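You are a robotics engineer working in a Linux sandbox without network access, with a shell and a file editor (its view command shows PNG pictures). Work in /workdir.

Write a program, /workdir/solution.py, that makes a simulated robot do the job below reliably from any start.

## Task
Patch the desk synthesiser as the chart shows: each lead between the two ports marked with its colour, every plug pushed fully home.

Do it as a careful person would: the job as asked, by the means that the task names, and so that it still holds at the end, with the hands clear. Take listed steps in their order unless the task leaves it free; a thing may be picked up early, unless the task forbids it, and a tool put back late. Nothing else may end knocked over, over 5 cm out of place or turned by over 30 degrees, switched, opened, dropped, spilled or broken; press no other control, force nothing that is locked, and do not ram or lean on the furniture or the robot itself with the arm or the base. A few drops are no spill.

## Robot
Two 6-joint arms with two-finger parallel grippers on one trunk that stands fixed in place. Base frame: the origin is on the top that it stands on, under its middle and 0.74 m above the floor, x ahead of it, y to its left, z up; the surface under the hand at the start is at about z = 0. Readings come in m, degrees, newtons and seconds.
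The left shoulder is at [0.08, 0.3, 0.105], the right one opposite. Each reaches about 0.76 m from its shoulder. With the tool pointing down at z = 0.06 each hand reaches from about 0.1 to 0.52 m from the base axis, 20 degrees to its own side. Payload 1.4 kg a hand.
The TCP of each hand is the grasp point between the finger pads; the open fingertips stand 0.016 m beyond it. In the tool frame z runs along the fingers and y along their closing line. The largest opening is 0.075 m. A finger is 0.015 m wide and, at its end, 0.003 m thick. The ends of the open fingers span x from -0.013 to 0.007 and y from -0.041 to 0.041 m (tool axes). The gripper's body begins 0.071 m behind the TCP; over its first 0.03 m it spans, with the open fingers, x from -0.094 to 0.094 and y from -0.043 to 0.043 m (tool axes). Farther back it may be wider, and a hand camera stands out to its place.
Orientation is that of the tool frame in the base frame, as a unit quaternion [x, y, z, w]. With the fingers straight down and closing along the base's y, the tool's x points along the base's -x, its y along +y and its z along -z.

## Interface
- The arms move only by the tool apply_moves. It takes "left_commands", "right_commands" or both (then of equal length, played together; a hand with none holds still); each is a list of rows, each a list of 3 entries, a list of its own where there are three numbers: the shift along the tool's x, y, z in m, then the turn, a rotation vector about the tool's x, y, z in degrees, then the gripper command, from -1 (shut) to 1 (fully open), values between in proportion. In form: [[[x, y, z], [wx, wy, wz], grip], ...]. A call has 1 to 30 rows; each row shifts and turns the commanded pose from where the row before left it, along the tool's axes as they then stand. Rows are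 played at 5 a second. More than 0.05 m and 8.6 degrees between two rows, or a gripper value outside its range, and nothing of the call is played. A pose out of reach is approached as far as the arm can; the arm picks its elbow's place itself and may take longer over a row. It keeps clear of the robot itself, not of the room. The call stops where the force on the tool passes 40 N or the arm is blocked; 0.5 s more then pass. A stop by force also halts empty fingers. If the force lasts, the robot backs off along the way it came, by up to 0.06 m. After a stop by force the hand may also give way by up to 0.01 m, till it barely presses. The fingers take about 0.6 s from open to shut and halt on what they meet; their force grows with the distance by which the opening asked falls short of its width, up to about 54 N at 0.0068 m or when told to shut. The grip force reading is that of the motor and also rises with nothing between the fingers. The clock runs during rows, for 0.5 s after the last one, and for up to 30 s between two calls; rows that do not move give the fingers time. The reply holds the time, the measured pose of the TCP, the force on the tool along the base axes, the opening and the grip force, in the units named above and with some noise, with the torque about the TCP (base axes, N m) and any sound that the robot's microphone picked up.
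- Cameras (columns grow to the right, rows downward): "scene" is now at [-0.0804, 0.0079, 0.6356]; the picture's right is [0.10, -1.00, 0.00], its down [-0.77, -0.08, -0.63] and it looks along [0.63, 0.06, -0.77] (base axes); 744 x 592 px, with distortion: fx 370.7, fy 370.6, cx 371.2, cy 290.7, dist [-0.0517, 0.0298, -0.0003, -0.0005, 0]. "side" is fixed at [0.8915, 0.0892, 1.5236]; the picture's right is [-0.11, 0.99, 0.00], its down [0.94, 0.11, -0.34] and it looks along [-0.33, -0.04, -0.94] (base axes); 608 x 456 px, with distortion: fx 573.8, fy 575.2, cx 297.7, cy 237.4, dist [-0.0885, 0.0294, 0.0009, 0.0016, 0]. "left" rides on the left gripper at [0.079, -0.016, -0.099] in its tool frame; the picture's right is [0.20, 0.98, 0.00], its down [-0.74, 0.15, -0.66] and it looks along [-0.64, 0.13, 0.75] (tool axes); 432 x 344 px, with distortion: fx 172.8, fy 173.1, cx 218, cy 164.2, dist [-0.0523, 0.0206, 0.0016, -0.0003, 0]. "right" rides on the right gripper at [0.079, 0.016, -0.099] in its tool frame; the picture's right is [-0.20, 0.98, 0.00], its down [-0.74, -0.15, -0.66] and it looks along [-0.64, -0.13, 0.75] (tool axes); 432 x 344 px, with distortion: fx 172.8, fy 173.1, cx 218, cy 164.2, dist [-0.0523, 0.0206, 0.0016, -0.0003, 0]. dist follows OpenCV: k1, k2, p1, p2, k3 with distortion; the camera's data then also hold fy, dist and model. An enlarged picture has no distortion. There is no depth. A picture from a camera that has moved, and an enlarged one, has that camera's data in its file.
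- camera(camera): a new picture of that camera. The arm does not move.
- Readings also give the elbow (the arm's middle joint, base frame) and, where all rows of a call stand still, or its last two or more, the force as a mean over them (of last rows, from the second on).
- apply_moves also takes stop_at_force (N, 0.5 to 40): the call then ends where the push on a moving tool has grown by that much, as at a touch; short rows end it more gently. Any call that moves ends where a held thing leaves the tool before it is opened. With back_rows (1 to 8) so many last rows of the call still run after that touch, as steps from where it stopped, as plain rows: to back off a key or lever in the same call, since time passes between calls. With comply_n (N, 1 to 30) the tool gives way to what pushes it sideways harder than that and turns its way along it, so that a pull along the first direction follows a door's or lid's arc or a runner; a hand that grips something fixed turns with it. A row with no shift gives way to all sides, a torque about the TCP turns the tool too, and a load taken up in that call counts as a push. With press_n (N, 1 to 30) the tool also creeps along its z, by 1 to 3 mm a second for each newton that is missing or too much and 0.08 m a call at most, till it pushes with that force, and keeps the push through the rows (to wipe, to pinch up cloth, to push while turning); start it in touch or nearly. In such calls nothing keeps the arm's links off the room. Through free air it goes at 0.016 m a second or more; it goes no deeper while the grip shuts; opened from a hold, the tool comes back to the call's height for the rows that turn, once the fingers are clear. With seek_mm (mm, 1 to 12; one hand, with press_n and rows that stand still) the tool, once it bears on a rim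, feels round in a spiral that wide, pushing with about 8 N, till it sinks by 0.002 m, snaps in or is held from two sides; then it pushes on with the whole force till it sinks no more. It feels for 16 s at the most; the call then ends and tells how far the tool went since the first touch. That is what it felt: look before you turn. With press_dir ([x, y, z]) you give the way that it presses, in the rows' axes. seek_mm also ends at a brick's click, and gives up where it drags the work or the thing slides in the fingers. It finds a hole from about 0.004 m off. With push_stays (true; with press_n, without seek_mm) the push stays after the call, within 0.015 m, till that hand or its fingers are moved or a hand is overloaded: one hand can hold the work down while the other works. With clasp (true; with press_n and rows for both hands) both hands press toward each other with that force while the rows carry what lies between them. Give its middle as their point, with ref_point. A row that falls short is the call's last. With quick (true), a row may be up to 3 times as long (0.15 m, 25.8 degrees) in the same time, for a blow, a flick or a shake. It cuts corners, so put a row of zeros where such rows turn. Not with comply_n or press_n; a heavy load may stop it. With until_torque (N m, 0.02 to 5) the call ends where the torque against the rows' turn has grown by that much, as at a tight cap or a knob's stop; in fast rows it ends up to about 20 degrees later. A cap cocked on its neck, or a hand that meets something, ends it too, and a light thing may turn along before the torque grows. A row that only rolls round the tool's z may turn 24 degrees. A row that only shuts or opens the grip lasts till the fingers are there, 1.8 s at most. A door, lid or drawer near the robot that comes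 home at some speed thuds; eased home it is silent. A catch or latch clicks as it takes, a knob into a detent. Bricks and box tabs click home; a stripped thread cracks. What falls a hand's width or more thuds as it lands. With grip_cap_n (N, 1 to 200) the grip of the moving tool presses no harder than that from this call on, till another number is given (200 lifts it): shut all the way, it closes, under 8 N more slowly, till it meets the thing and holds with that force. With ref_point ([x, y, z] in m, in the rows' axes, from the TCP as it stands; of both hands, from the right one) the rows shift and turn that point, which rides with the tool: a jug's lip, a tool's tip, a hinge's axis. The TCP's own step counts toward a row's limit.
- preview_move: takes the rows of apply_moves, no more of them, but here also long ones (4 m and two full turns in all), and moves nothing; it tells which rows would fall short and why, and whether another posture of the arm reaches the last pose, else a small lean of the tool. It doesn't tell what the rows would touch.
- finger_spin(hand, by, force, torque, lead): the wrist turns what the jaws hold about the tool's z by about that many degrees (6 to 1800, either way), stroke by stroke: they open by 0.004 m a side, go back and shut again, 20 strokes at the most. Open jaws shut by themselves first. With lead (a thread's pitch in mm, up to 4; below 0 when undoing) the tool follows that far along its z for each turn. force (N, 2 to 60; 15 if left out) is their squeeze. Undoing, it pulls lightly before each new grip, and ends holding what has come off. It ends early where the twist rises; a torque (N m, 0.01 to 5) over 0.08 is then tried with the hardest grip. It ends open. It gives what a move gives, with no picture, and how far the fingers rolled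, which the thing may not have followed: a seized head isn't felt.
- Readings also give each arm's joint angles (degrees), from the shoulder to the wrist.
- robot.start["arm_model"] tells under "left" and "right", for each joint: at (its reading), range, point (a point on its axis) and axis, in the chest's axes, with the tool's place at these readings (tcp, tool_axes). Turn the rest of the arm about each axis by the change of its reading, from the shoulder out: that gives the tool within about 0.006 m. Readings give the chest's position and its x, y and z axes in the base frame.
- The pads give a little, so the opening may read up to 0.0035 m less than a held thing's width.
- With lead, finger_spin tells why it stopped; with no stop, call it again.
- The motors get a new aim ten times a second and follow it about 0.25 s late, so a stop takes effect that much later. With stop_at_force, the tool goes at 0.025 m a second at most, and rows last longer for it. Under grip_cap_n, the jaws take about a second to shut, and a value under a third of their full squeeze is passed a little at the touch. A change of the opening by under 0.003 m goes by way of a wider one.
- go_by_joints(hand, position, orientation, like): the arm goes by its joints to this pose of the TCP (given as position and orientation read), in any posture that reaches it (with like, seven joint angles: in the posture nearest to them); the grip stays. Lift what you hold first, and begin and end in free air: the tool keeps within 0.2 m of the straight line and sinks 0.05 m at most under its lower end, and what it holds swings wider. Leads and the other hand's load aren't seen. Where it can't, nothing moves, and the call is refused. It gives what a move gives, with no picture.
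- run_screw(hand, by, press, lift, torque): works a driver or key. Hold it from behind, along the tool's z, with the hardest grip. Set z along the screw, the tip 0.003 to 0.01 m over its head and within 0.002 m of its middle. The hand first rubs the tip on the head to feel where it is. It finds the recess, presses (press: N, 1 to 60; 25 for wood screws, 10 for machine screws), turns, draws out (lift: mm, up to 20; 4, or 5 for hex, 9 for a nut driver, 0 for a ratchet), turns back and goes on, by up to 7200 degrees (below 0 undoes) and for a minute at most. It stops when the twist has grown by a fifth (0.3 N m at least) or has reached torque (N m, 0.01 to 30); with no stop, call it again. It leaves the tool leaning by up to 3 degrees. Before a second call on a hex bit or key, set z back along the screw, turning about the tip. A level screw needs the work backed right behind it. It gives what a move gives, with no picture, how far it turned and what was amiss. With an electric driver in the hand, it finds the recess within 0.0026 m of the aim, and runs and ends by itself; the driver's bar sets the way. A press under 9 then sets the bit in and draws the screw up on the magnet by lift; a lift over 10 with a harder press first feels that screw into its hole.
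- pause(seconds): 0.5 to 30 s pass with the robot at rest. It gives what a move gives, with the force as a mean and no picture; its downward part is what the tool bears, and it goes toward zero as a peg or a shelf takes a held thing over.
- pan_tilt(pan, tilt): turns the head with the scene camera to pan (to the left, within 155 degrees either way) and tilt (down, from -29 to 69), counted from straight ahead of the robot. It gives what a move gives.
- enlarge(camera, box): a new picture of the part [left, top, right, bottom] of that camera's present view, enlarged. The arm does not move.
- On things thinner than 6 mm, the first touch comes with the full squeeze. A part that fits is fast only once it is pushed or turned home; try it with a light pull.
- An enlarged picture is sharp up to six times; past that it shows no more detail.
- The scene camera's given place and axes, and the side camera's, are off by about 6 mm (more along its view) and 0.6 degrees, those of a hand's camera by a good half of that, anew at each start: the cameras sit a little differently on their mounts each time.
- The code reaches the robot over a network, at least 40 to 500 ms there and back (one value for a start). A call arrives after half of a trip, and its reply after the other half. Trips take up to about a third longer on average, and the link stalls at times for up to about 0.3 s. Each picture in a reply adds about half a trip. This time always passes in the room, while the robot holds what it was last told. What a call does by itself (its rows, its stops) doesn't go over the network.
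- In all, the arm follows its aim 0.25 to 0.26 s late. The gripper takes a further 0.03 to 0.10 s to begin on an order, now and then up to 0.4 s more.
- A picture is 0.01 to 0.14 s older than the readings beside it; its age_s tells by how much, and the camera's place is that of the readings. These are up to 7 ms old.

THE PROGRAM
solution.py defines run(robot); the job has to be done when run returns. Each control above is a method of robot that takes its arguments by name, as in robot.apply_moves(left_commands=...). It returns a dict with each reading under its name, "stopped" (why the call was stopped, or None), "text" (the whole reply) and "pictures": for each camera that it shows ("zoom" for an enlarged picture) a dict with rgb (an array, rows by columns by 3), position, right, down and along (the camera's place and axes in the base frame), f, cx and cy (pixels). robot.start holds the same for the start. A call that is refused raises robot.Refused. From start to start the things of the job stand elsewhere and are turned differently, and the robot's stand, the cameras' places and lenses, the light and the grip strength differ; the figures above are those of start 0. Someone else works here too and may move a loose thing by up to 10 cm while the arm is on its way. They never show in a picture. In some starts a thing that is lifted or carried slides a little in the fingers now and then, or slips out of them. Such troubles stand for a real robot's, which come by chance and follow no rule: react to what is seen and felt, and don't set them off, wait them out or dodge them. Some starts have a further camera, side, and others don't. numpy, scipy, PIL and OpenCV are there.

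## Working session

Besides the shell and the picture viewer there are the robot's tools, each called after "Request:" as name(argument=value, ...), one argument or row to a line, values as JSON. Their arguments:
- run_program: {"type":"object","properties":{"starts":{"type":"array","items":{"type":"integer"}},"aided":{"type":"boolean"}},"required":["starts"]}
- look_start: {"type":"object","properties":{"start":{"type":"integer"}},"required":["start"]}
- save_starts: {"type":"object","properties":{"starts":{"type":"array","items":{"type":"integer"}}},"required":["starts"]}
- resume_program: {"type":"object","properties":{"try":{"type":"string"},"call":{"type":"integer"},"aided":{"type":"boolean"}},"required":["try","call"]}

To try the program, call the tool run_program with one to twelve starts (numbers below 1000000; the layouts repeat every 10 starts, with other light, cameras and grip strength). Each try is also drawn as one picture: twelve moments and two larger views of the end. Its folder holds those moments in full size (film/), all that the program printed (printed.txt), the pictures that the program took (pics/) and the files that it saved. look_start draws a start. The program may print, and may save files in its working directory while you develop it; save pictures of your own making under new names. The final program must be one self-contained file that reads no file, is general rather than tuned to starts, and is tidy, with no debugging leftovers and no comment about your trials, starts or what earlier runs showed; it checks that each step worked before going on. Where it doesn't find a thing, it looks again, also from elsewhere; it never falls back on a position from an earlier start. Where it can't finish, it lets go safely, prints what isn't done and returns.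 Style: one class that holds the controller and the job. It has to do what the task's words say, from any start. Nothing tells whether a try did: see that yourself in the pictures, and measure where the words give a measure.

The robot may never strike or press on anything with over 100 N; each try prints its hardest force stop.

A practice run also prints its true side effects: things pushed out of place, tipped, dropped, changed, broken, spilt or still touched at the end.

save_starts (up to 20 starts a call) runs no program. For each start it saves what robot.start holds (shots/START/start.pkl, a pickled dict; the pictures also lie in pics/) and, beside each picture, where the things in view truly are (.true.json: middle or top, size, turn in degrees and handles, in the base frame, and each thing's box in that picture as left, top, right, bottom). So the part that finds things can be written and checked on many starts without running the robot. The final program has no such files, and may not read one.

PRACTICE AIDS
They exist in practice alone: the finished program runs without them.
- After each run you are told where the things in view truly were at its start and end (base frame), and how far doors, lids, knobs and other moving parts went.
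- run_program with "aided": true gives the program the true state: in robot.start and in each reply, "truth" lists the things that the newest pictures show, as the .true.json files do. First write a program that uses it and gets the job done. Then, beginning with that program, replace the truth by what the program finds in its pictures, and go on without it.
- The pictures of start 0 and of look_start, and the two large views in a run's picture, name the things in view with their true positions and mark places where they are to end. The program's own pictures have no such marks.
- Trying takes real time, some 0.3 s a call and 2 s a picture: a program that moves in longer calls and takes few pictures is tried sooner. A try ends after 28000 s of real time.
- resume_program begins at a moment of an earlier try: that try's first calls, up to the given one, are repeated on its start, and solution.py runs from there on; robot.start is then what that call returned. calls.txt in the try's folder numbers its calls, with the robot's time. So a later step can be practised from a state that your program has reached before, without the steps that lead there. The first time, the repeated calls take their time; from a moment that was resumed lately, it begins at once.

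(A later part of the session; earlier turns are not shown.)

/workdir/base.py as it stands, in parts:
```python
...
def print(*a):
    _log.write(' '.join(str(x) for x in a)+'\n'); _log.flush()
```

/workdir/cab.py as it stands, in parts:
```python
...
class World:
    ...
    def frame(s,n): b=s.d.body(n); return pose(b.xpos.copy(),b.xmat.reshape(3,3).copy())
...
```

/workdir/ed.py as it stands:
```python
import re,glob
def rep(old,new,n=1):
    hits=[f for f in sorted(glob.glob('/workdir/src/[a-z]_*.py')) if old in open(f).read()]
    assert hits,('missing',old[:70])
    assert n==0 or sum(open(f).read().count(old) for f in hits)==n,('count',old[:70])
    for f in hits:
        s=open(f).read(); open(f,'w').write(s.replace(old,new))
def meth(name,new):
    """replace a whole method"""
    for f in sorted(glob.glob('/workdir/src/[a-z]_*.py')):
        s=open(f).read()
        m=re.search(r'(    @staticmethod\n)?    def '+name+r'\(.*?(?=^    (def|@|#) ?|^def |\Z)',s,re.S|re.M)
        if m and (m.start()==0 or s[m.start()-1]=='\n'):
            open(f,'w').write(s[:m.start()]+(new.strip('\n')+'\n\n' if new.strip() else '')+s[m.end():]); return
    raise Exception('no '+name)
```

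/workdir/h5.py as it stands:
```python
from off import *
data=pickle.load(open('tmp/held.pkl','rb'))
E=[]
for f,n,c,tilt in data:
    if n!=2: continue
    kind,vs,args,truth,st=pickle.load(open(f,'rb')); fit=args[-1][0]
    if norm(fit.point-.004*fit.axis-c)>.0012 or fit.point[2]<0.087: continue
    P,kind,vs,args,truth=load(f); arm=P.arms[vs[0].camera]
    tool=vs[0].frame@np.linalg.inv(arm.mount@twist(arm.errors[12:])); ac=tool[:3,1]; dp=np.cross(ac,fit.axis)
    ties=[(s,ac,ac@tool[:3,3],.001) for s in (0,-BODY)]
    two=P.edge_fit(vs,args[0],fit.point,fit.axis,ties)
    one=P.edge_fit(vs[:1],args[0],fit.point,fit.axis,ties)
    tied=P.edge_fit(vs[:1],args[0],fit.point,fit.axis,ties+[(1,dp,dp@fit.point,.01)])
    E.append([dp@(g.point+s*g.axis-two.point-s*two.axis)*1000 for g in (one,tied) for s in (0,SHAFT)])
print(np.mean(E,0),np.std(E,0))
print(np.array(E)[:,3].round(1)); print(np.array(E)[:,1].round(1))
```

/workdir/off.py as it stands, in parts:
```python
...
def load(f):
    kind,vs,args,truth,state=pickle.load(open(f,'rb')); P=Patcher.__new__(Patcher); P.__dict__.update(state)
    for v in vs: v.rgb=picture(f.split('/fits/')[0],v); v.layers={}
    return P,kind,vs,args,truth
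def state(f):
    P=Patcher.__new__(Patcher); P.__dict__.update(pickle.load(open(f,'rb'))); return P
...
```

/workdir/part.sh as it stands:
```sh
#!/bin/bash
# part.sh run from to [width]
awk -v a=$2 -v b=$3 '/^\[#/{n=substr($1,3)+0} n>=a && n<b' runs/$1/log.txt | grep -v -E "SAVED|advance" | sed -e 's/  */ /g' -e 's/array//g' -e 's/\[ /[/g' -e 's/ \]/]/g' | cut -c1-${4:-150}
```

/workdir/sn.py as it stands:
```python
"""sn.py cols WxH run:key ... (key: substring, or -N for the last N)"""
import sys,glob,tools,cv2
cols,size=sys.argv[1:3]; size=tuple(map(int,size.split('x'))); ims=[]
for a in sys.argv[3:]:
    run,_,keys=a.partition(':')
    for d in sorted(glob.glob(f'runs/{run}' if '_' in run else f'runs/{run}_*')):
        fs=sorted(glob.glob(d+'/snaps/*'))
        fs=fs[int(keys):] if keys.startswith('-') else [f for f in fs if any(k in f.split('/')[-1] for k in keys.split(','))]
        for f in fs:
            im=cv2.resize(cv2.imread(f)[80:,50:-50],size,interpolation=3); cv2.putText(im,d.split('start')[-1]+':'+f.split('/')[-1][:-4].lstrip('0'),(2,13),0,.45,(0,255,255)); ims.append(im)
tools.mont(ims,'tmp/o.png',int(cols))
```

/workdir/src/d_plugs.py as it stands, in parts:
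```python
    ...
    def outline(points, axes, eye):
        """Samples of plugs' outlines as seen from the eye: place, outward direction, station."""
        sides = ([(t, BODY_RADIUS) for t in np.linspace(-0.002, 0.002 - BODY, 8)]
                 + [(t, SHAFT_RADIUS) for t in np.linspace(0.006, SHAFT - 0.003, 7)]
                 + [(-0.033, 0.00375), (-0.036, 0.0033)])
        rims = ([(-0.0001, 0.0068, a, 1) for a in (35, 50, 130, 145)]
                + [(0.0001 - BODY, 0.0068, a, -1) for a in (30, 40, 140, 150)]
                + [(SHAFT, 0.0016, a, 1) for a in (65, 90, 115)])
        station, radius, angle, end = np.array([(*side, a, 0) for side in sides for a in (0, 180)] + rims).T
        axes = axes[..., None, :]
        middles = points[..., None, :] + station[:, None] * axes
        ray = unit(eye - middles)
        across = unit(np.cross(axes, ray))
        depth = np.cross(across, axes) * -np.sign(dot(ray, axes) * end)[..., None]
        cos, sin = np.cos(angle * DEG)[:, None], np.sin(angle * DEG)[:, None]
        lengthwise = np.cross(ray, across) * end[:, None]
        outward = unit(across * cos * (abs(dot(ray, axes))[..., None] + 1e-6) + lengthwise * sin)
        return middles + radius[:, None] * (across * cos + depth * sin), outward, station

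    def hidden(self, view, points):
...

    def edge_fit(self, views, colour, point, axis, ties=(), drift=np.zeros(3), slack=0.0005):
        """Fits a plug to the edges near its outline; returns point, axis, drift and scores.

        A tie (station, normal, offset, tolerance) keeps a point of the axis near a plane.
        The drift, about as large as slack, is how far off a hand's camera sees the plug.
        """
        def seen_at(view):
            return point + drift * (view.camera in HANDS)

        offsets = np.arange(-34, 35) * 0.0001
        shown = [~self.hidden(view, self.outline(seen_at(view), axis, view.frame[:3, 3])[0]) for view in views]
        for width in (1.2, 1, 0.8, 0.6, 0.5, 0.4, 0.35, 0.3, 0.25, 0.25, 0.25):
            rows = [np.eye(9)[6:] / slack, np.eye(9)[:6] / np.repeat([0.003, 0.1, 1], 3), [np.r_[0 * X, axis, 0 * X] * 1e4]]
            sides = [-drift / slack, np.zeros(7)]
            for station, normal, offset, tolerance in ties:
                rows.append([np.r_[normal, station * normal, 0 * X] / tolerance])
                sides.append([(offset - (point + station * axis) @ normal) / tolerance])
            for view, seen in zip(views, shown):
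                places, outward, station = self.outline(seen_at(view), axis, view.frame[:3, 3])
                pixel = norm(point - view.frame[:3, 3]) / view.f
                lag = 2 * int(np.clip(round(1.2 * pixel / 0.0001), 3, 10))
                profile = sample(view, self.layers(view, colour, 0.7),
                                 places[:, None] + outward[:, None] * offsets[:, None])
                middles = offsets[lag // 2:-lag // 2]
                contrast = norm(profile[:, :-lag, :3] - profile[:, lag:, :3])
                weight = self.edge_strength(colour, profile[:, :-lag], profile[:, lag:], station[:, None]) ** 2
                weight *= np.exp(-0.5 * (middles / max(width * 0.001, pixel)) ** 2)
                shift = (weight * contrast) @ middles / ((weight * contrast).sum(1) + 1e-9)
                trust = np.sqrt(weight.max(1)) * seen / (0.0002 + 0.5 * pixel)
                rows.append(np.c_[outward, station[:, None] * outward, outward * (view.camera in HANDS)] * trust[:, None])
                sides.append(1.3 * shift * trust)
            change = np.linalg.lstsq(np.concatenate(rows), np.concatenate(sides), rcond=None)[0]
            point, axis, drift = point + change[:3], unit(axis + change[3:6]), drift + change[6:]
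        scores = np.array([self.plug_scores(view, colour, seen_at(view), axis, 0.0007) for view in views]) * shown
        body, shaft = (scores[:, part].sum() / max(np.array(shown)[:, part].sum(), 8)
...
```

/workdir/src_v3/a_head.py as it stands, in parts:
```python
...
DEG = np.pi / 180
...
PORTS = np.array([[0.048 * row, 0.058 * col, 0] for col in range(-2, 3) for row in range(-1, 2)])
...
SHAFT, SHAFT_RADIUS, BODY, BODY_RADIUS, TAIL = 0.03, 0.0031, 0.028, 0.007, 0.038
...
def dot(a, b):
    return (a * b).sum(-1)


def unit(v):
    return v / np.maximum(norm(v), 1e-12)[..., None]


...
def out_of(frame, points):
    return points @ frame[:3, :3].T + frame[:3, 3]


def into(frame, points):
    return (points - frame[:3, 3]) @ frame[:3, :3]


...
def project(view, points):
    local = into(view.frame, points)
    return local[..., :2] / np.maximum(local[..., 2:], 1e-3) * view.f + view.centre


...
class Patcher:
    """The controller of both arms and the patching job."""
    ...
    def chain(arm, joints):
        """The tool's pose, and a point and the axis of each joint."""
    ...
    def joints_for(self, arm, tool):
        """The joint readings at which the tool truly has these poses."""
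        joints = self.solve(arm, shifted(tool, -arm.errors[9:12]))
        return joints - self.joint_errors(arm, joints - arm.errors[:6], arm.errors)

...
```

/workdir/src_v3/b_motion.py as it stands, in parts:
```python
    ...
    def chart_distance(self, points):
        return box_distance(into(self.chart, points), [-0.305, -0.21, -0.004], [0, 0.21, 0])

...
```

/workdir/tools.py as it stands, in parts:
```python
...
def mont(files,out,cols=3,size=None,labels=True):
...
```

View /workdir/tmp/o.png

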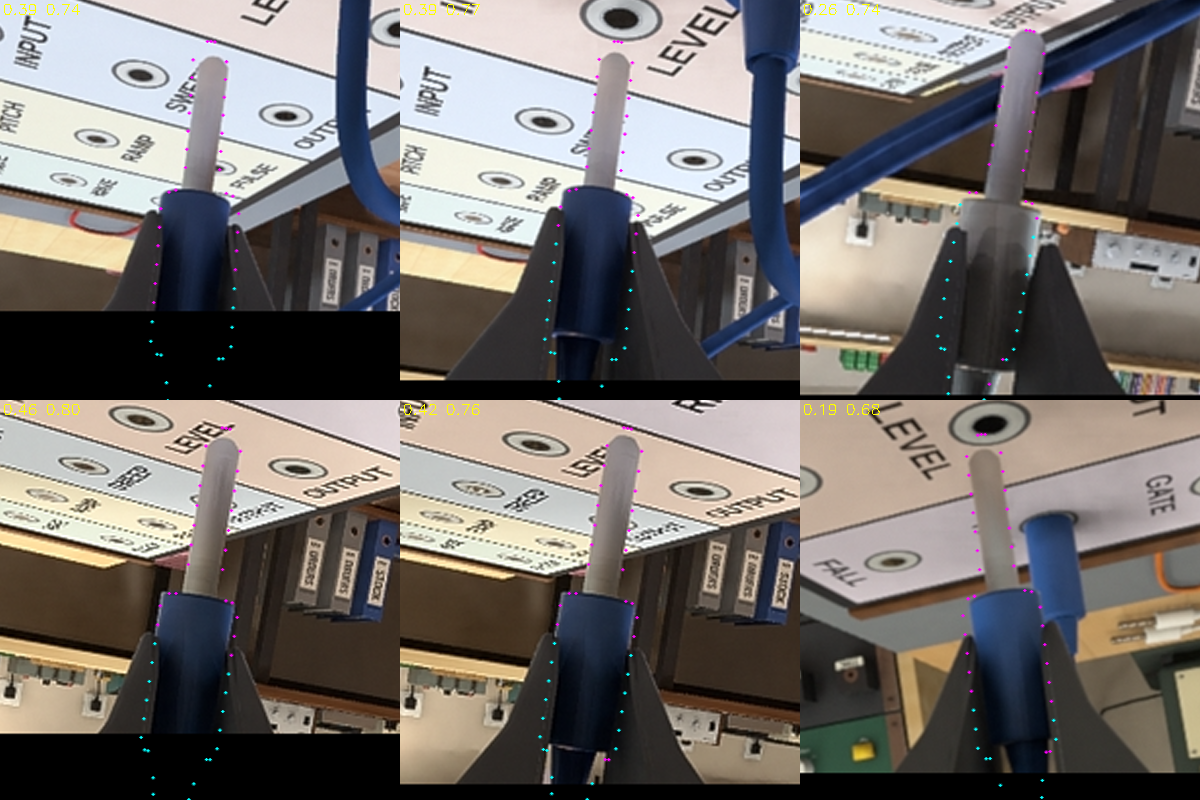

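```bash
cd /workdir && cat > p1.py <<'E'
from ed import *
rep("""                + [(SHAFT, 0.0016, a, 1) for a in (65, 90, 115)])""","""                + [(SHAFT - SHAFT_RADIUS, SHAFT_RADIUS, a, 1) for a in range(45, 136, 15)])""")
rep("""        outward = unit(across * cos * (abs(dot(ray, axes))[..., None] + 1e-6) + lengthwise * sin)
        return middles + radius[:, None] * (across * cos + depth * sin), outward, station
""","""        rounded = station[:, None] > 0
        outward = unit(across * cos * np.where(rounded, 1, abs(dot(ray, axes))[..., None] + 1e-6) + lengthwise * sin)
        return middles + radius[:, None] * np.where(rounded, outward, across * cos + depth * sin), outward, station
""")
rep("drift=np.zeros(3), slack=0.0005):","drift=np.zeros(3), slack=0.0005, reach=0.0012):")
rep("for width in (1.2, 1, 0.8, 0.6, 0.5, 0.4, 0.35, 0.3, 0.25, 0.25, 0.25):","for width in np.r_[np.geomspace(reach, 0.00025, 9), 0.00025]:")
rep("max(width * 0.001, pixel)","max(width, pixel)")
E
python3 p1.py; python3 h4.py 2>/dev/null | grep tip; python3 h5.py | head -1; sed -i 's/,ties)$/,ties,reach=.0005)/; s/,.01)\])$/,.01)],reach=.0005)/' h5.py; python3 h5.py
```

```text
tail [-0.5  -0.8  -0.15 -0.4 ] shoulder [0.2 0.1 0.2 0.1] back [-0.2  -0.2   0.15  0.35] tip [0.2 0.3 0.3 0.2 0.3 0.3 0.2]
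tail [-0.5  -0.05  1.1  -0.2 ] shoulder [0.1 0.2 0.1 0.1] back [ 0.   nan -0.1 -0.1] tip [0.2  0.3  0.4  0.3  0.35 0.7  0.15]
[-0.4612  1.0744  2.1566  1.9271] [2.4927 3.5996 3.977  3.9717]
[-0.7423  0.2811  1.0042  0.7978] [2.0718 2.259  1.5557 1.4705]
[ 0.5 -0.7 -0.1  0.1  2.6 -0.   1.6  1.7  2.3  0.1  0.3  1.1  1.1  0.6  0.5  2.1  1.  -0.2  1.4  1.3  1.2 -4.6 -1.8 -2.2  0.1 -0.1  0.1  0.4  1.1  1.8  1.2  1.2  0.4
  1.7  2.5  0.7  0.7  1.  -0.3  0.6  0.8 -0.8 -0.5 -1.  -1.9  0.8  2.8  2.8  2.6  0.8  0.7  0.7  1.8  4.9 -0.3  2.8  2.   2.8  2.4]
[ 2.  -0.4 -1.8 -1.8 -2.3 -0.1  3.4  2.   5.5  0.1  0.3 -1.3  0.4 -0.4  2.8 11.1  0.2 -0.5 -0.9 -0.7  0.3 -4.3 -4.6 -2.2 -0.8 -1.  -1.  -1.6 -0.6  0.3 -0.5  0.  -0.
  0.6  1.4  0.1 -0.3 -0.2 -0.8 -0.5  0.9 -2.  -2.6 -2.1  0.   0.1  2.9  2.1  2.1  0.6  0.5  0.4  2.3  2.2  0.8  1.2  0.7  2.1  2.2]
```

```bash
cd /workdir && sed -i 's/\[(SHAFT - SHAFT_RADIUS, SHAFT_RADIUS, a, 1)/[(SHAFT - 0.0029, SHAFT_RADIUS, a, 1)/' src/d_plugs.py && ./part.sh 027_start11 250 325 170 | grep -v -E "reg |steer" | tail -28; python3 sn.py 4 400x320 027_start11:enter,setback
```

```text
 held [-2.2 -0.3 10.7] slant 57.5 skew 1.4 ('miss', ([-1. , 0.9, 6.8])) q [33. 19. 86. 22. 30. -24.]
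 fit [276, 277] c [0.4603 0.0364 0.0885] ax [0. -0.03 -1.] tilt 1 dr [0. -0. 0.] sc 0.27 0.76 [([0.458, 0.034, 0.088], 2)]
 held [-3.4 -0.1 12.1] slant 59.6 skew 0.8 ('miss', ([2.7, 0.4, -0.5])) q [32. 19. 89. 17. 30. -24.]
 fit [280, 281] c [0.458 0.0353 0.1099] ax [0.02 0.03 -1.] tilt 2 dr [0.3 -0.1 0.3] sc 0.23 0.78 [([0.456, 0.034, 0.11], 3)]
 held [-2.7 -0.3 10.7] slant 57.5 skew 1.3 ('miss', ([0.8, 1.3, 20.9])) q [32. 17. 88. 19. 31. -23.]
 fit [284, 285] c [0.4567 0.036 0.0957] ax [0. -0.01 -1.] tilt 1 dr [0.3 -0.2 0.5] sc 0.28 0.78 [([0.455, 0.034, 0.097], 1)]
 held [-2.2 0. 10.9] slant 57.9 skew 0.9 ('miss', ([-0.9, 0.6, 6.7])) q [33. 19. 87. 21. 30. -24.]
 fit [294, 295] c [0.4579 0.0385 0.0873] ax [0.03 0.04 -1.] tilt 3 dr [-0.1 0.1 -0.] sc 0.26 0.74 [([0.456, 0.037, 0.089], 2)]
 held [-1.1 0.4 11.2] slant 56.4 skew 0.1 ('miss', ([1.3, 4.8, -1.7])) q [33. 19. 90. 16. 31. -23.]
 fit [298, 299] c [0.4555 0.0364 0.1074] ax [-0.03 -0.02 -1.] tilt 2 dr [0.3 0. 0.3] sc 0.43 0.76 [([0.454, 0.035, 0.108], 1)]
 held [-2.5 -0.1 10.7] slant 57.1 skew 1.0 ('miss', ([-3.2, 0.8, 18.5])) q [33. 19. 83. 27. 30. -23.]
 fit [302, 303] c [0.4572 0.036 0.0952] ax [0. -0.01 -1.] tilt 1 dr [0.3 -0. 0.4] sc 0.36 0.78 [([0.455, 0.035, 0.096], 1)]
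 held [-2.5 -0. 10.7] slant 57.3 skew 0.8 ('miss', ([-0.5, 0.6, 6.2])) q [33. 19. 86. 22. 30. -24.]
 fit [310, 311] c [0.4571 0.035 0.0824] ax [0.01 -0.01 -1.] tilt 1 dr [0.1 -0. 0.2] sc 0.42 0.72 [([0.455, 0.034, 0.082], 0)]
 held [-2.4 0.2 10.8] slant 57.4 skew 0.4 ('miss', ([-0.4, -0.3, -6.6])) q [32. 20. 89. 18. 31. -24.]
[#312 t493 r764] seat right [0.4576 0.0344 0.056]
[#312 t493 r764] push right [0.4576 0.0344 0.056] 2
 bear 313 0 tip [455.7 36.2 -5.1] F [3.4, 1.2, 0.9]
 fingers 314 (0.022,) 0.0214 0.0
 TEXT 315 ['the right upper arm leant on something, up to 6 N']
 fingers 319 (0,) 0.0003 55.5
[#319 t503 r785] SETBACK the white plug is not between the fingers
[#320 t503 r786] let_go right
 fingers 321 (0.024,) 0.0243 0.0
 travel 324 right [0. -12. 82. 70. 0. 0.] span 0.000 open 0.0243
[#324 t516 r811] insert left
 fit [325] c [0.4569 0.1637 0.2442] ax [-0.03 0.22 -0.97] tilt 13 dr [-0.3 -0.1 -0.] sc 0.30 0.80 [([0.456, 0.15, 0.24], 7)]
 held [-5.1 -1. 5.9] slant 69.5 skew -2.5 q [-4. 16. 53. 85. -52. 69.]
```

View /workdir/tmp/o.png

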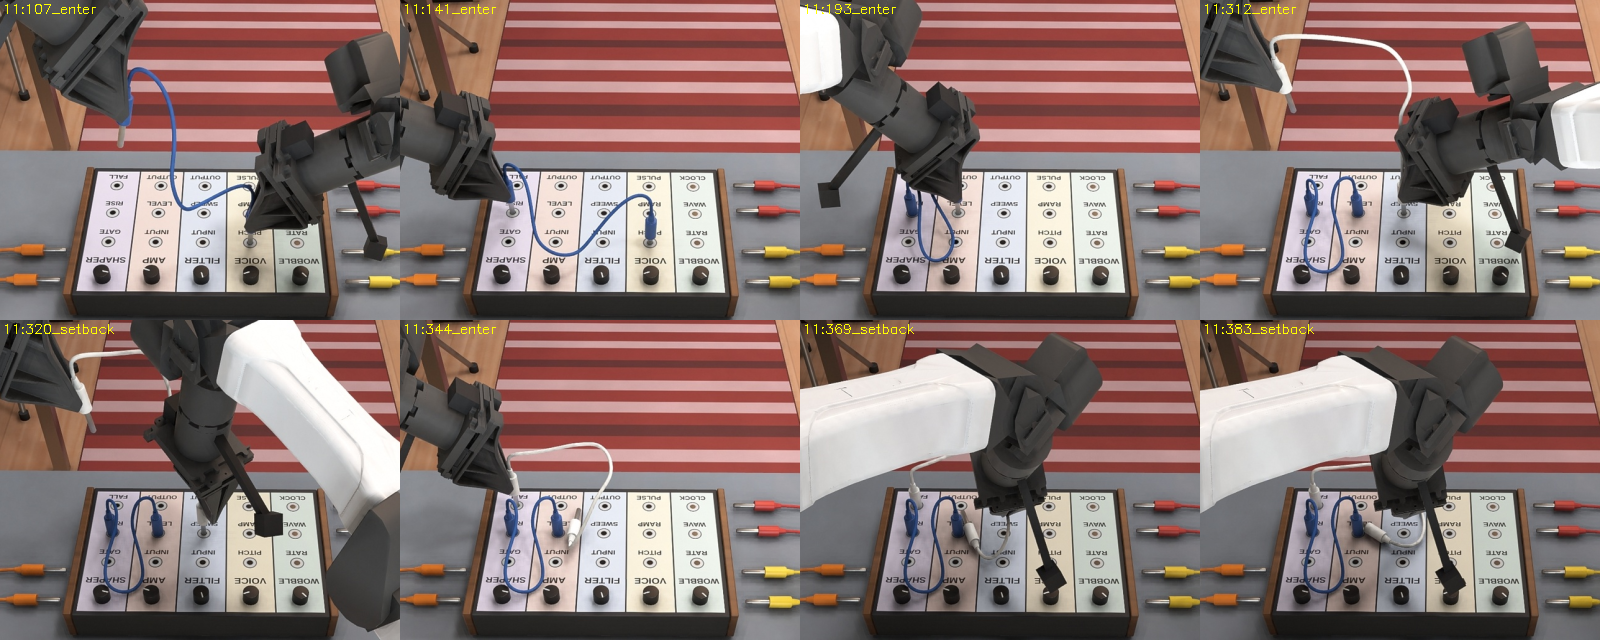

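```bash
cd /workdir && ./part.sh 027_start11 258 312 170 | grep -E "steer|held" | head -44 | sed -e 's/slant.*miss//' -e 's/ q .*//'; ./part.sh 027_start7 89 126 170 | grep -E "steer|held" | sed -e 's/slant.*miss//' -e 's/ q .*//' | head -14
```

```text
 held [-2.4 -0.2 10.6] ', ([-3.4, 1.4, 19.5]))
 steer 264 [2.8 -1.3 -10.5] moved [1.3 0.1 -7.1] lag [-0.7 0.8 0. -0.2 0.4 -0.6] F [-3.0, -0.9, 1.1]
 steer 265 [1.5 -1.4 -3.4] moved [1.3 -1.1 -5.6] lag [-0.7 0.6 -0.3 0.4 0.3 -0.9] F [-2.1, -0.6, 0.3]
 held [-2.2 -0.3 10.7] ', ([-1. , 0.9, 6.8]))
 steer 268 [0.4 -1. -1.9] moved [1.5 -1.1 -1.] lag [-0.6 0.4 0.3 -0.2 0.2 -0.8] F [0.8, 1.4, 0.6]
 steer 269 [-1. 0.1 -1.9] moved [-0.1 -0.3 -2.2] lag [-0.5 0.3 0.5 -0.4 0.3 -0.6] F [-0.5, 0.3, 1.2]
 steer 270 [-0.9 0.4 -0.6] moved [-0.6 -0.7 -2.1] lag [-0.3 0.2 0.4 -0.4 0. -0.4] F [0.8, 1.2, 2.3]
 steer 271 [-0.3 1.1 0.4] moved [-0.6 1.2 -0.3] lag [-0.4 0.2 0.1 -0.1 0.1 -0.2] F [1.2, 0.5, -0.1]
 steer 272 [0.3 -0.1 -2.2] moved [0.2 -0.8 -2.] lag [-0.3 0.3 0.1 -0.3 0.1 -0.1] F [-3.0, -1.4, 0.2]
 steer 273 [0.1 0.7 -4.2] moved [0.7 1.5 -0.5] lag [-0.4 0.5 0.5 -0.5 0. -0.1] F [0.3, 0.9, 3.0]
 steer 274 [-0.6 -0.8 -6.7] moved [-0.8 0.5 -0.6] lag [-0.3 1. 0.7 -0.4 -0.7 -0.1] F [1.3, -2.2, 6.5]
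 steer 275 [0.2 -1.3 -6.1] moved [0.6 0. -0.9] lag [-0.2 1.3 0.9 -0.1 -1.2 -0.4] F [-3.5, -3.6, 4.9]
 held [-3.4 -0.1 12.1] ', ([2.7, 0.4, -0.5]))
 held [-2.7 -0.3 10.7] ', ([0.8, 1.3, 20.9]))
 steer 282 [-0.2 0.5 -11.5] moved [-4.2 0.3 -14.9] lag [-0.4 0.3 -0.6 0.5 0.2 -0.7] F [-2.7, -2.3, -0.1]
 steer 283 [4. 0.2 3.4] moved [3. 1. 2.3] lag [-0.5 0.3 -0.8 0.7 0.1 -0.7] F [0.7, -0.8, 0.1]
 held [-2.2 0. 10.9] ', ([-0.9, 0.6, 6.7]))
 steer 286 [0.9 -0.8 -1.8] moved [1.2 -1.8 0.1] lag [-0.5 0.5 -0.4 -0.1 0.4 -0.2] F [-0.7, -0.6, 0.2]
 steer 287 [-0.2 0.9 -1.9] moved [1.3 1.1 0.4] lag [-0.5 0.5 0. -0.4 0.7 0.] F [-1.9, -0.7, 1.0]
 steer 288 [-1.6 -0.2 -3.2] moved [-0.3 0.5 -2.1] lag [-0.6 0.6 -0.2 0.3 0.9 -0.1] F [0.3, 0.8, 1.0]
 steer 289 [-1.3 -0.7 -2.1] moved [-1.7 -0.4 -1.6] lag [-0.5 0.6 -0.1 0.3 0.6 -0.2] F [-0.9, 1.0, 1.3]
 steer 290 [0.5 -0.3 -4.5] moved [0.9 0.3 -4.1] lag [-0.5 0.3 0.3 -0. 0.3 -0.2] F [-3.5, -1.3, 0.5]
 steer 291 [-0.4 -0.5 -4.5] moved [-0.5 0.4 -1.] lag [-0.5 0.5 0.8 -0.4 -0. -0.4] F [1.7, 1.4, 4.5]
 steer 292 [0.1 -0.9 -6.4] moved [-0.2 1. -0.5] lag [-0.3 0.8 1.1 -0.4 -1.2 -0.4] F [1.3, 0.3, 4.7]
 steer 293 [0.3 -1.9 -5.9] moved [0.8 0.4 -0.6] lag [-0.2 1.1 1. 0.6 -2.1 -0.6] F [1.1, -0.6, 5.9]
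 held [-1.1 0.4 11.2] ', ([1.3, 4.8, -1.7]))
 held [-2.5 -0.1 10.7] ', ([-3.2, 0.8, 18.5]))
 steer 300 [1.8 -1.2 -9.7] moved [-0.4 1.8 -11.4] lag [-0.4 -0.3 0.5 -0.7 0.1 -0.4] F [3.1, 0.8, 0.5]
 steer 301 [2.2 -3. 1.8] moved [0.8 -1.5 -0.9] lag [-0.6 -0.4 -0. -0.1 0.2 -0.5] F [3.4, 1.7, 0.9]
 held [-2.5 -0. 10.7] ', ([-0.5, 0.6, 6.2]))
 steer 304 [0.5 -0.7 -1.2] moved [1.4 -1.4 0.] lag [-0.5 -0.5 0.5 -0.8 0.3 -0.2] F [1.8, 1.4, 0.6]
 steer 305 [-0.9 0.6 -1.3] moved [0.2 1.4 -0.5] lag [-0.5 -0.5 0.4 -0.2 0.3 -0.2] F [1.9, 1.0, -0.7]
 steer 306 [-1.1 -0.8 -1.8] moved [-1.3 -1.5 -2.] lag [-0.5 -0.3 0.1 -0.1 0.4 -0.2] F [1.4, 1.4, -1.1]
 steer 307 [0.1 0.7 -4.8] moved [-0.2 1. -1.] lag [-0.6 -0. 0.5 -0.5 0.5 -0.2] F [4.1, 2.3, 2.3]
 steer 308 [0.3 -0.2 -7.8] moved [0.4 -0.2 -4.5] lag [-0.6 0.5 0.2 -0.1 0.6 -0.2] F [0.7, 0.0, 1.1]
 steer 309 [-0. -0. -6.4] moved [-0.7 -0.4 -6.3] lag [-0.5 0.6 0. -0.1 0.1 0.] F [-2.7, -0.6, 0.9]
 held [-2.4 0.2 10.8] ', ([-0.4, -0.3, -6.6]))
 held [-0.7 -0. 12.1] ', ([-1.3, 3. , 19.6]))
 steer 95 [0.9 -3.8 -10.5] moved [2.4 -0.9 -8.2] lag [-0.5 0.2 0.5 -0.8 0.5 -0.5] F [-4.6, -0.4, -1.2]
 steer 96 [-1.4 -2.9 -2.3] moved [-0.8 -4.2 -0.3] lag [-0.3 0.2 0.7 -0.8 0.5 -0.5] F [1.0, 0.5, 0.8]
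 held [-0.5 0.2 12.5] ', ([0.1, -2.7, 11.]))
 steer 99 [-0.4 2.8 -6.] moved [-2.5 -0.8 -5.9] lag [0.3 0.2 0.9 -1.2 0.4 -0.1] F [-0.5, -0.8, 0.7]
 steer 100 [2.1 3.6 -0.1] moved [0.7 2.3 -4.1] lag [0.5 0.2 0. -0.2 0.3 0.3] F [2.8, -0.6, 0.7]
 steer 101 [1.4 1.3 3.] moved [-1.5 1. -1.1] lag [0.7 0.1 -0.6 -0.3 0. 0.1] F [-3.4, -0.8, -2.2]
 steer 102 [2.9 0.2 3.1] moved [2.3 0.3 2.9] lag [0.7 0.2 -0.6 -0.5 -0.2 0.1] F [0.2, -0.8, -0.4]
 steer 103 [0.6 -0. -3.8] moved [3.9 0.8 1.2] lag [0.6 0.4 0.1 -0.7 -0.2 -0.1] F [-1.1, -0.3, 0.1]
 steer 104 [-3.3 -0.9 -8.9] moved [-1.6 0. -5.5] lag [0.4 0.7 0.3 -0.6 -0.1 -0.3] F [-2.1, -0.2, 0.5]
 steer 105 [-1.6 -0.9 -6.4] moved [-0.2 -0.2 -0.4] lag [0.1 1.1 0.8 -0.9 0.3 -0.4] F [-0.3, 0.7, 3.7]
 steer 106 [-1.5 -0.7 -6.] moved [0.3 0.4 -0.5] lag [-0.3 1.6 1. -0.7 1.1 -0.] F [-0.8, 2.6, 6.9]
 held [-1. -0.1 12.] ', ([2.8, 0.2, -0.7]))
 held [-1. -0. 12.] ', ([-0.9, 1.3, 22.7]))
```

```bash
cd /workdir && cat > h7.py <<'E'
from off import *
for s in range(10):
    t=json.load(open(f'shots/{s}/pics/000_scene.true.json'))
    t=t if isinstance(t,list) else t.get('things',t)
    print(s,[(x['name'],x.get('centre',x.get('top')),x['size'],x.get('yaw')) for x in t if 'chart' in x['name'] or 'synth' in x['name']])
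for run in sorted(glob.glob('runs/02[67]_*')):
    f=glob.glob(run+'/fits/*chart*')[0]
    P,kind,vs,args,truth=load(f); v=vs[0]
    print(run[5:],P.chart[:2,3],round(P.chart[0,1]/DEG,1),[a.errors[9:11] for a in P.arms.values()],v.frame[:3,3],[(x['centre'],x['yaw']) for x in truth if 'chart' in x['name']])
E
python3 h7.py
```

```text
Traceback (most recent call last):
  File "/workdir/h7.py", line 5, in <module>
    print(s,[(x['name'],x.get('centre',x.get('top')),x['size'],x.get('yaw')) for x in t if 'chart' in x['name'] or 'synth' in x['name']])
                                                     ~^^^^^^^^
KeyError: 'size'
```

View /workdir/start0/pics/000_scene.png

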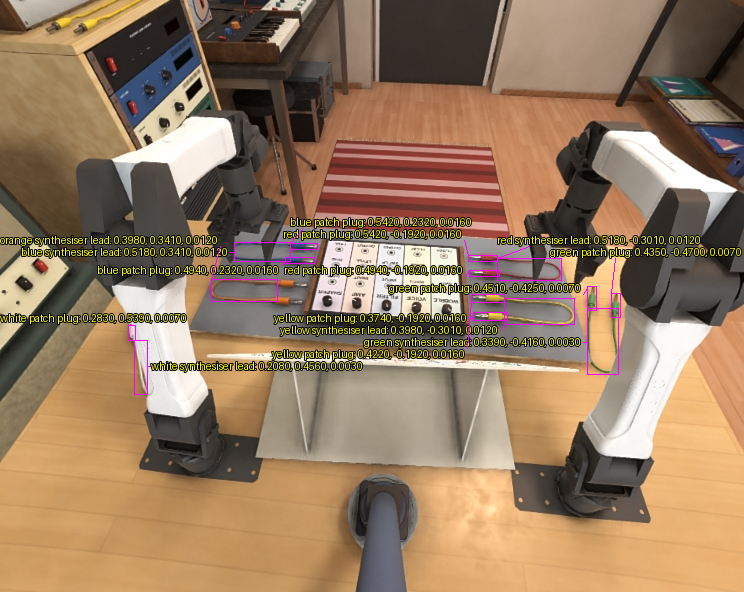

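```bash
cd /workdir && cat > h7.py <<'E'
from off import *
ims=[]
for run in sorted(glob.glob('runs/026_*')):
    f=glob.glob(run+'/fits/*chart*')[0]
    P,kind,vs,args,truth=load(f); v=vs[0]; S=state(run+'/state_prep.pkl'); P.marks=S.marks
    off=np.mean([a.errors[9:11] for a in P.arms.values()],0)
    print(run[5:],(1000*(P.chart[:2,3]-off)).round(),round(P.chart[0,1]/DEG,1),[(1000*a.errors[9:11]).round() for a in P.arms.values()],'synth',(1000*(P.synth[:2,3]-off)).round(),round(-P.synth[1,0]/DEG,1),v.frame[:3,3])
    im=(v.rgb[...,::-1]*255).astype('u1').copy()
    c=project(v,out_of(P.chart,np.array([[-.305,-.21,0],[-.305,.21,0],[0,.21,0],[0,-.21,0]])))
    cv2.polylines(im,[c.astype(int)],True,(255,0,255),1)
    for p in project(v,out_of(P.synth,PORTS)): cv2.circle(im,tuple(np.clip(p,-1e4,1e4).astype(int)),3,(0,0,255),-1)
    ims.append(cv2.resize(im,(540,430),interpolation=3))
tools.mont(ims[:6],'tmp/o.png',3)
E
python3 h7.py
```

```text
026_start11 [247. -24.] -1.7 [array([10.,  7.]), array([9., 3.])] synth [448.  30.] 0.4 [0.384  0.2523 0.3136]
026_start2 [257.  14.] 0.1 [array([ -2., -12.]), array([  0., -17.])] synth [446.  21.] -0.1 [0.3647 0.2368 0.3156]
026_start4 [269.  16.] 0.2 [array([ 7., 10.]), array([16., 17.])] synth [445.  15.] 0.7 [0.372  0.198  0.3283]
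026_start5 [253. -39.] 1.4 [array([32., -0.]), array([-3., -6.])] synth [447. -85.] 0.7 [0.4769 0.2538 0.2274]
026_start6 [265.  19.] -0.9 [array([-17.,  -7.]), array([11., -4.])] synth [459.  26.] -1.1 [0.4194 0.2886 0.279 ]
026_start7 [261.  15.] 0.3 [array([ 7., -9.]), array([-3., -5.])] synth [446.  22.] 0.3 [0.4462 0.2436 0.4291]
026_start8 [266.  30.] -1.3 [array([ 6., -4.]), array([13., -2.])] synth [447.  19.] 0.2 [0.4352 0.2678 0.2598]
026_start9 [240.  10.] -4.2 [array([ 12., -17.]), array([26., -9.])] synth [442.  24.] -0.6 [0.4336 0.2644 0.2664]
```

View /workdir/tmp/o.png

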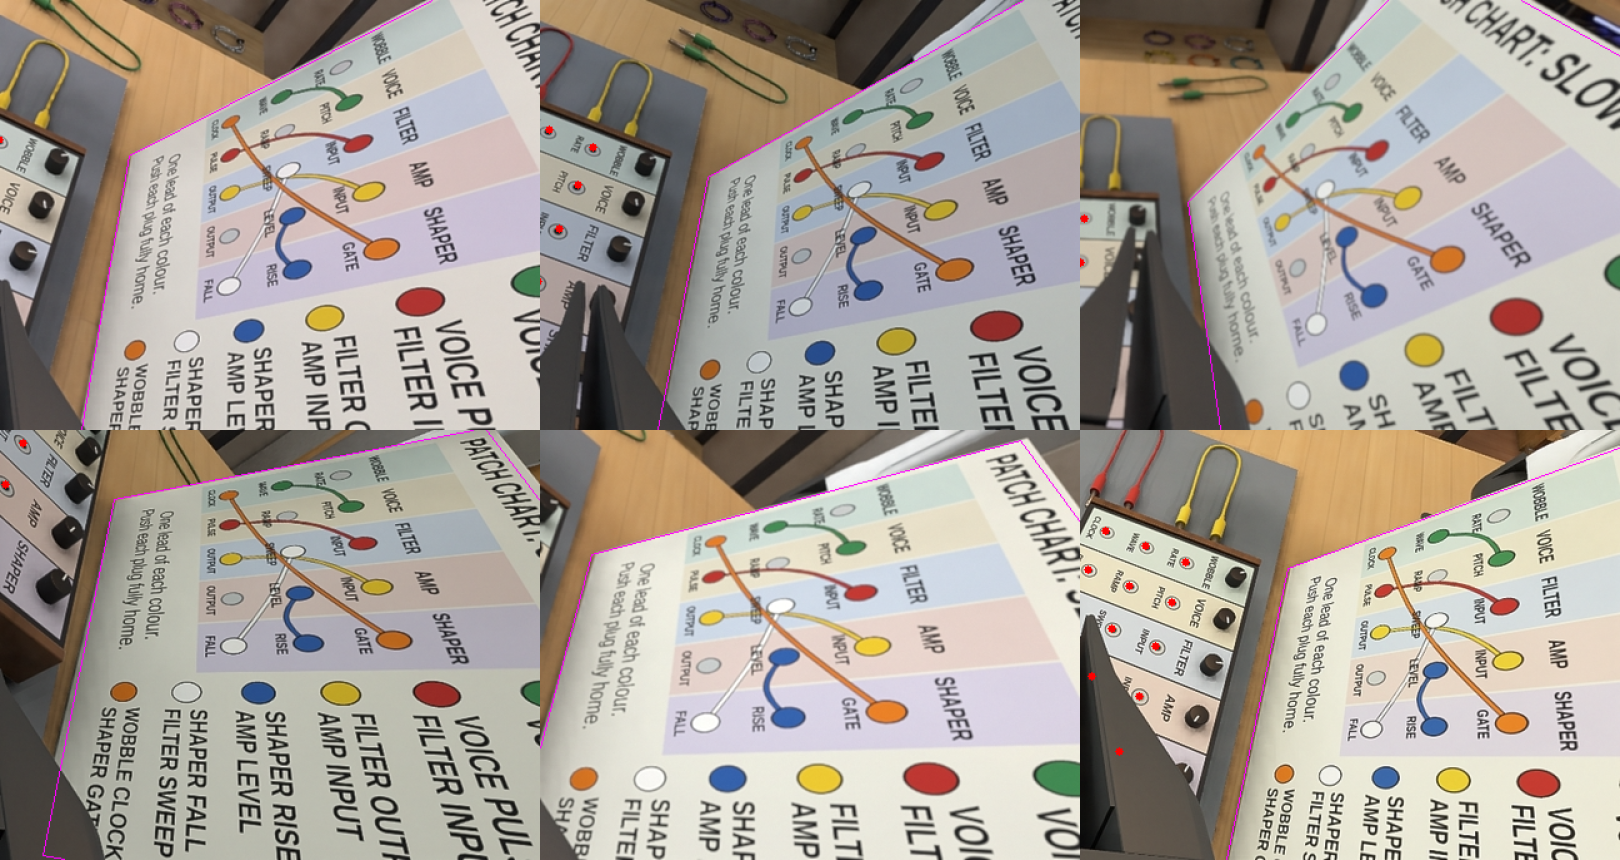

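```bash
cd /workdir && cat > h8.py <<'E'
from off import *
true={4:(7.4,8.2),5:(10.9,-8.9),2:(-5.7,-13.6),9:(10,-9.3),7:(-2.6,-5.6),11:(2.2,1.5)}
for s,lo,hi in ((4,140,200),(5,160,210),(7,210,250),(7,440,485),(11,300,320)):
  for f in sorted(glob.glob(f'runs/027_start{s}/fits/*_fit_*')):
    n=int(f.split('/')[-1][:4])
    if not lo<=n<=hi: continue
    kind,vs,args,truth,st=pickle.load(open(f,'rb')); P=Patcher.__new__(Patcher); P.__dict__.update(st)
    arm,tool,_=vs[0].hands[1]; q=P.joints_for(arm,tool)
    links=P.chain(arm,q+arm.errors[:6])[1]+arm.errors[9:12]
    sh=np.linspace(0,1,14)[:,None]
    d=[P.chart_distance(links[i]*(1-sh)+links[i+1]*sh) for i in (1,2)]
    print(s,n,(q/DEG).round(),(arm.errors[:3]/DEG).round(1),[(round(1000*x.min()),round(x.argmin()/13,2)) for x in d],into(P.chart,links[1]+(links[2]-links[1])*d[0].argmin()/13).round(3))
E
python3 h8.py | sed 's/np.float64//g'; grep -n TEXT runs/027_start4/log.txt | head -2;  ./part.sh 027_start7 470 485 170 | grep -v -E "reg |steer" | tail -12
```

```text
4 142 [ 25.  27.  41.  71.  54. -44.] [-0.1 -0.   0.1] [(69, (0.62)), (115, (0.0))] [-0.275 -0.275  0.022]
4 148 [ 54.  19.  85.  16. -32.  22.] [-0.1 -0.   0.1] [(42, (0.69)), (86, (0.15))] [-0.317 -0.25   0.003]
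4 152 [ 55.  20.  91.   5. -34.  20.] [-0.1 -0.   0.1] [(40, (0.69)), (79, (0.23))] [-0.317 -0.248  0.003]
4 159 [ 55.  21.  96.  -2. -35.  19.] [-0.1 -0.   0.1] [(37, (0.69)), (74, (0.31))] [-0.315 -0.245  0.003]
4 163 [ 53.  22.  75.  31. -27.  26.] [-0.1 -0.   0.1] [(36, (0.69)), (87, (0.0))] [-0.31  -0.244  0.008]
4 167 [ 54.  21.  90.   8. -33.  21.] [-0.1 -0.   0.1] [(38, (0.69)), (81, (0.23))] [-0.314 -0.246  0.005]
4 179 [ 56.  21. 103. -27. -38.  12.] [-0.1 -0.   0.1] [(36, (0.69)), (65, (0.31))] [-0.315 -0.244  0.002]
4 183 [ 56.  18.  98. -11. -38.  14.] [-0.1 -0.   0.1] [(43, (0.69)), (71, (0.31))] [-0.32  -0.251  0.   ]
4 187 [ 56.  21. 101. -19. -37.  13.] [-0.1 -0.   0.1] [(36, (0.69)), (67, (0.31))] [-0.315 -0.245  0.003]
4 199 [ 58.  27. 108. -54. -39.  -2.] [-0.1 -0.   0.1] [(19, (0.69)), (50, (1.0))] [-0.305 -0.228  0.005]
5 160 [ 14.  21.  48.  81.  51. -54.] [-0.5 -0.1 -0.3] [(42, (0.54)), (114, (0.0))] [-0.273 -0.252  0.006]
5 165 [ 38.   8. 100.  16. -11.   3.] [-0.5 -0.1 -0.3] [(37, (0.62)), (95, (0.23))] [-0.316 -0.244 -0.012]
5 168 [ 39.  10. 102.  10. -13.   3.] [-0.5 -0.1 -0.3] [(30, (0.62)), (92, (0.23))] [-0.313 -0.239 -0.008]
5 180 [ 39.  10. 104.  11. -11.   4.] [-0.5 -0.1 -0.3] [(30, (0.62)), (91, (0.23))] [-0.312 -0.239 -0.007]
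5 184 [ 38.  10.  94.  25. -10.   5.] [-0.5 -0.1 -0.3] [(32, (0.62)), (99, (0.15))] [-0.313 -0.241 -0.008]
5 188 [ 38.  12.  94.  24. -11.   4.] [-0.5 -0.1 -0.3] [(26, (0.62)), (99, (0.15))] [-0.309 -0.236 -0.004]
5 200 [ 40.   7. 117. -16. -14.  -0.] [-0.5 -0.1 -0.3] [(38, (0.62)), (72, (0.38))] [-0.317 -0.245 -0.014]
5 204 [ 40.  10. 122. -39. -13.  -2.] [-0.5 -0.1 -0.3] [(31, (0.62)), (67, (0.38))] [-0.314 -0.24  -0.009]
5 208 [ 40.  12. 120. -41. -14.  -3.] [-0.5 -0.1 -0.3] [(25, (0.62)), (72, (0.31))] [-0.309 -0.235 -0.005]
5 210 [ 40.  12. 120. -41. -14.  -3.] [-0.5 -0.1 -0.3] [(25, (0.62)), (72, (0.31))] [-0.309 -0.235 -0.005]
7 210 [ 42.  21.  47.  74. -28.  29.] [-0.   0.4 -0.5] [(49, (0.69)), (96, (0.0))] [-0.306 -0.256  0.017]
7 211 [ 42.  21.  47.  74. -28.  29.] [-0.   0.4 -0.5] [(49, (0.69)), (96, (0.0))] [-0.306 -0.256  0.017]
7 217 [ 36.  38.  49.  59.  33. -41.] [-0.   0.4 -0.5] [(41, (0.62)), (108, (0.0))] [-0.253 -0.243  0.024]
7 221 [ 37.  37.  51.  56.  34. -41.] [-0.   0.4 -0.5] [(41, (0.62)), (105, (0.0))] [-0.257 -0.244  0.023]
7 230 [ 37.  38.  52.  55.  33. -41.] [-0.   0.4 -0.5] [(40, (0.62)), (107, (0.0))] [-0.253 -0.242  0.024]
7 234 [ 36.  35.  54.  55.  35. -41.] [-0.   0.4 -0.5] [(44, (0.62)), (104, (0.0))] [-0.261 -0.248  0.022]
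7 238 [ 37.  39.  47.  60.  32. -41.] [-0.   0.4 -0.5] [(38, (0.62)), (107, (0.0))] [-0.251 -0.24   0.024]
7 249 [ 37.  36.  56.  51.  31. -42.] [-0.   0.4 -0.5] [(40, (0.62)), (104, (0.0))] [-0.258 -0.243  0.022]
7 441 [ 51.  17.  88.  23. -38.  23.] [-0.   0.4 -0.5] [(50, (0.69)), (89, (0.15))] [-0.319 -0.258  0.004]
7 445 [ 51.  18.  90.  18. -39.  23.] [-0.   0.4 -0.5] [(46, (0.69)), (86, (0.15))] [-0.317 -0.254  0.005]
7 456 [ 50.  19.  92.  17. -38.  24.] [-0.   0.4 -0.5] [(45, (0.69)), (86, (0.15))] [-0.315 -0.253  0.007]
7 485 [  2. -12.  82.  70.  -1.   1.] [-0.   0.4 -0.5] [(121, (0.54)), (160, (0.23))] [-0.316 -0.316 -0.062]
11 303 [ 33.  19.  86.  22.  30. -24.] [-0.4 -0.1  1.5] [(31, (0.62)), (102, (0.0))] [-0.291 -0.239  0.013]
11 311 [ 32.  20.  89.  18.  31. -24.] [-0.4 -0.1  1.5] [(31, (0.62)), (103, (0.0))] [-0.29  -0.238  0.014]
149:      TEXT 134 ['heard: snap']
209:      TEXT 188 ['the right upper arm leant on something, up to 37 N', 'hardest press of base, trunk or arm so far: 34 N']
[#478 t682 r1184] let_go right
 fingers 479 (0.024,) 0.0238 0.2
 TEXT 481 ['the right upper arm leant on something, up to 4 N']
 travel 482 right [0. -12. 82. 70. 0. 0.] span 0.000 open 0.0238
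 gauge 483 white 7 True h 0.5 sc 0.51 [([0.452, 0.02, 0.059], 1)]
[#484 t694 r1208] insert left
 fit [485] c [0.4494 0.1219 0.2382] ax [0. 0.05 -1.] tilt 3 dr [-0. -0. -0.] sc 0.43 0.78 [([0.451, 0.129, 0.238], 1)]
 held [-2.4 -0.1 14.4] slant 59.2 skew -0.2 q [-6. 17. 51. 86. -55. 62.]
```

```bash
cd /workdir && ./part.sh 027_start5 236 260 190 | grep -v -E "reg |steer" | tail -22; python3 sn.py 2 700x560 027_start5:-2
```

```text
 ~~~~~~~~~^^^^^^^^^^^^^^^^^^^^^^^^^^^^^^^^^^^^^^^^^^^^^^^^^^^^^^^
 File "solution.py", line 267, in play
 self.send(arm, rows[first:first + 30])
 ~~~~~~~~~^^^^^^^^^^^^^^^^^^^^^^^^^^^^^
 File "solution.py", line 279, in send
 raise Setback(f"the {arm.hand} arm fell short: {stopped or 'out of reach'}")
<run_path>.Setback: the left arm fell short: stopped in row 15 (left hand): the force on the tool passed its limit at 40 N (the readings are from after the stop); the commanded pose is now t

During handling of the above exception, another exception occurred:

Traceback (most recent call last):
 File "solution.py", line 1550, in run
 P.patch(P.lead_order()[:2])
 ~~~~~~~^^^^^^^^^^^^^^^^^^^^
 File "solution.py", line 1443, in patch
 self.note(setback)
 ~~~~~~~~~^^^^^^^^^
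 File "solution.py", line 1542, in _note
 if _fails[0]>=_fails[1]: raise RuntimeError('enough')
 ^^^^^^^^^^^^^^^^^^^^^^^^^^^^
RuntimeError: enough
```

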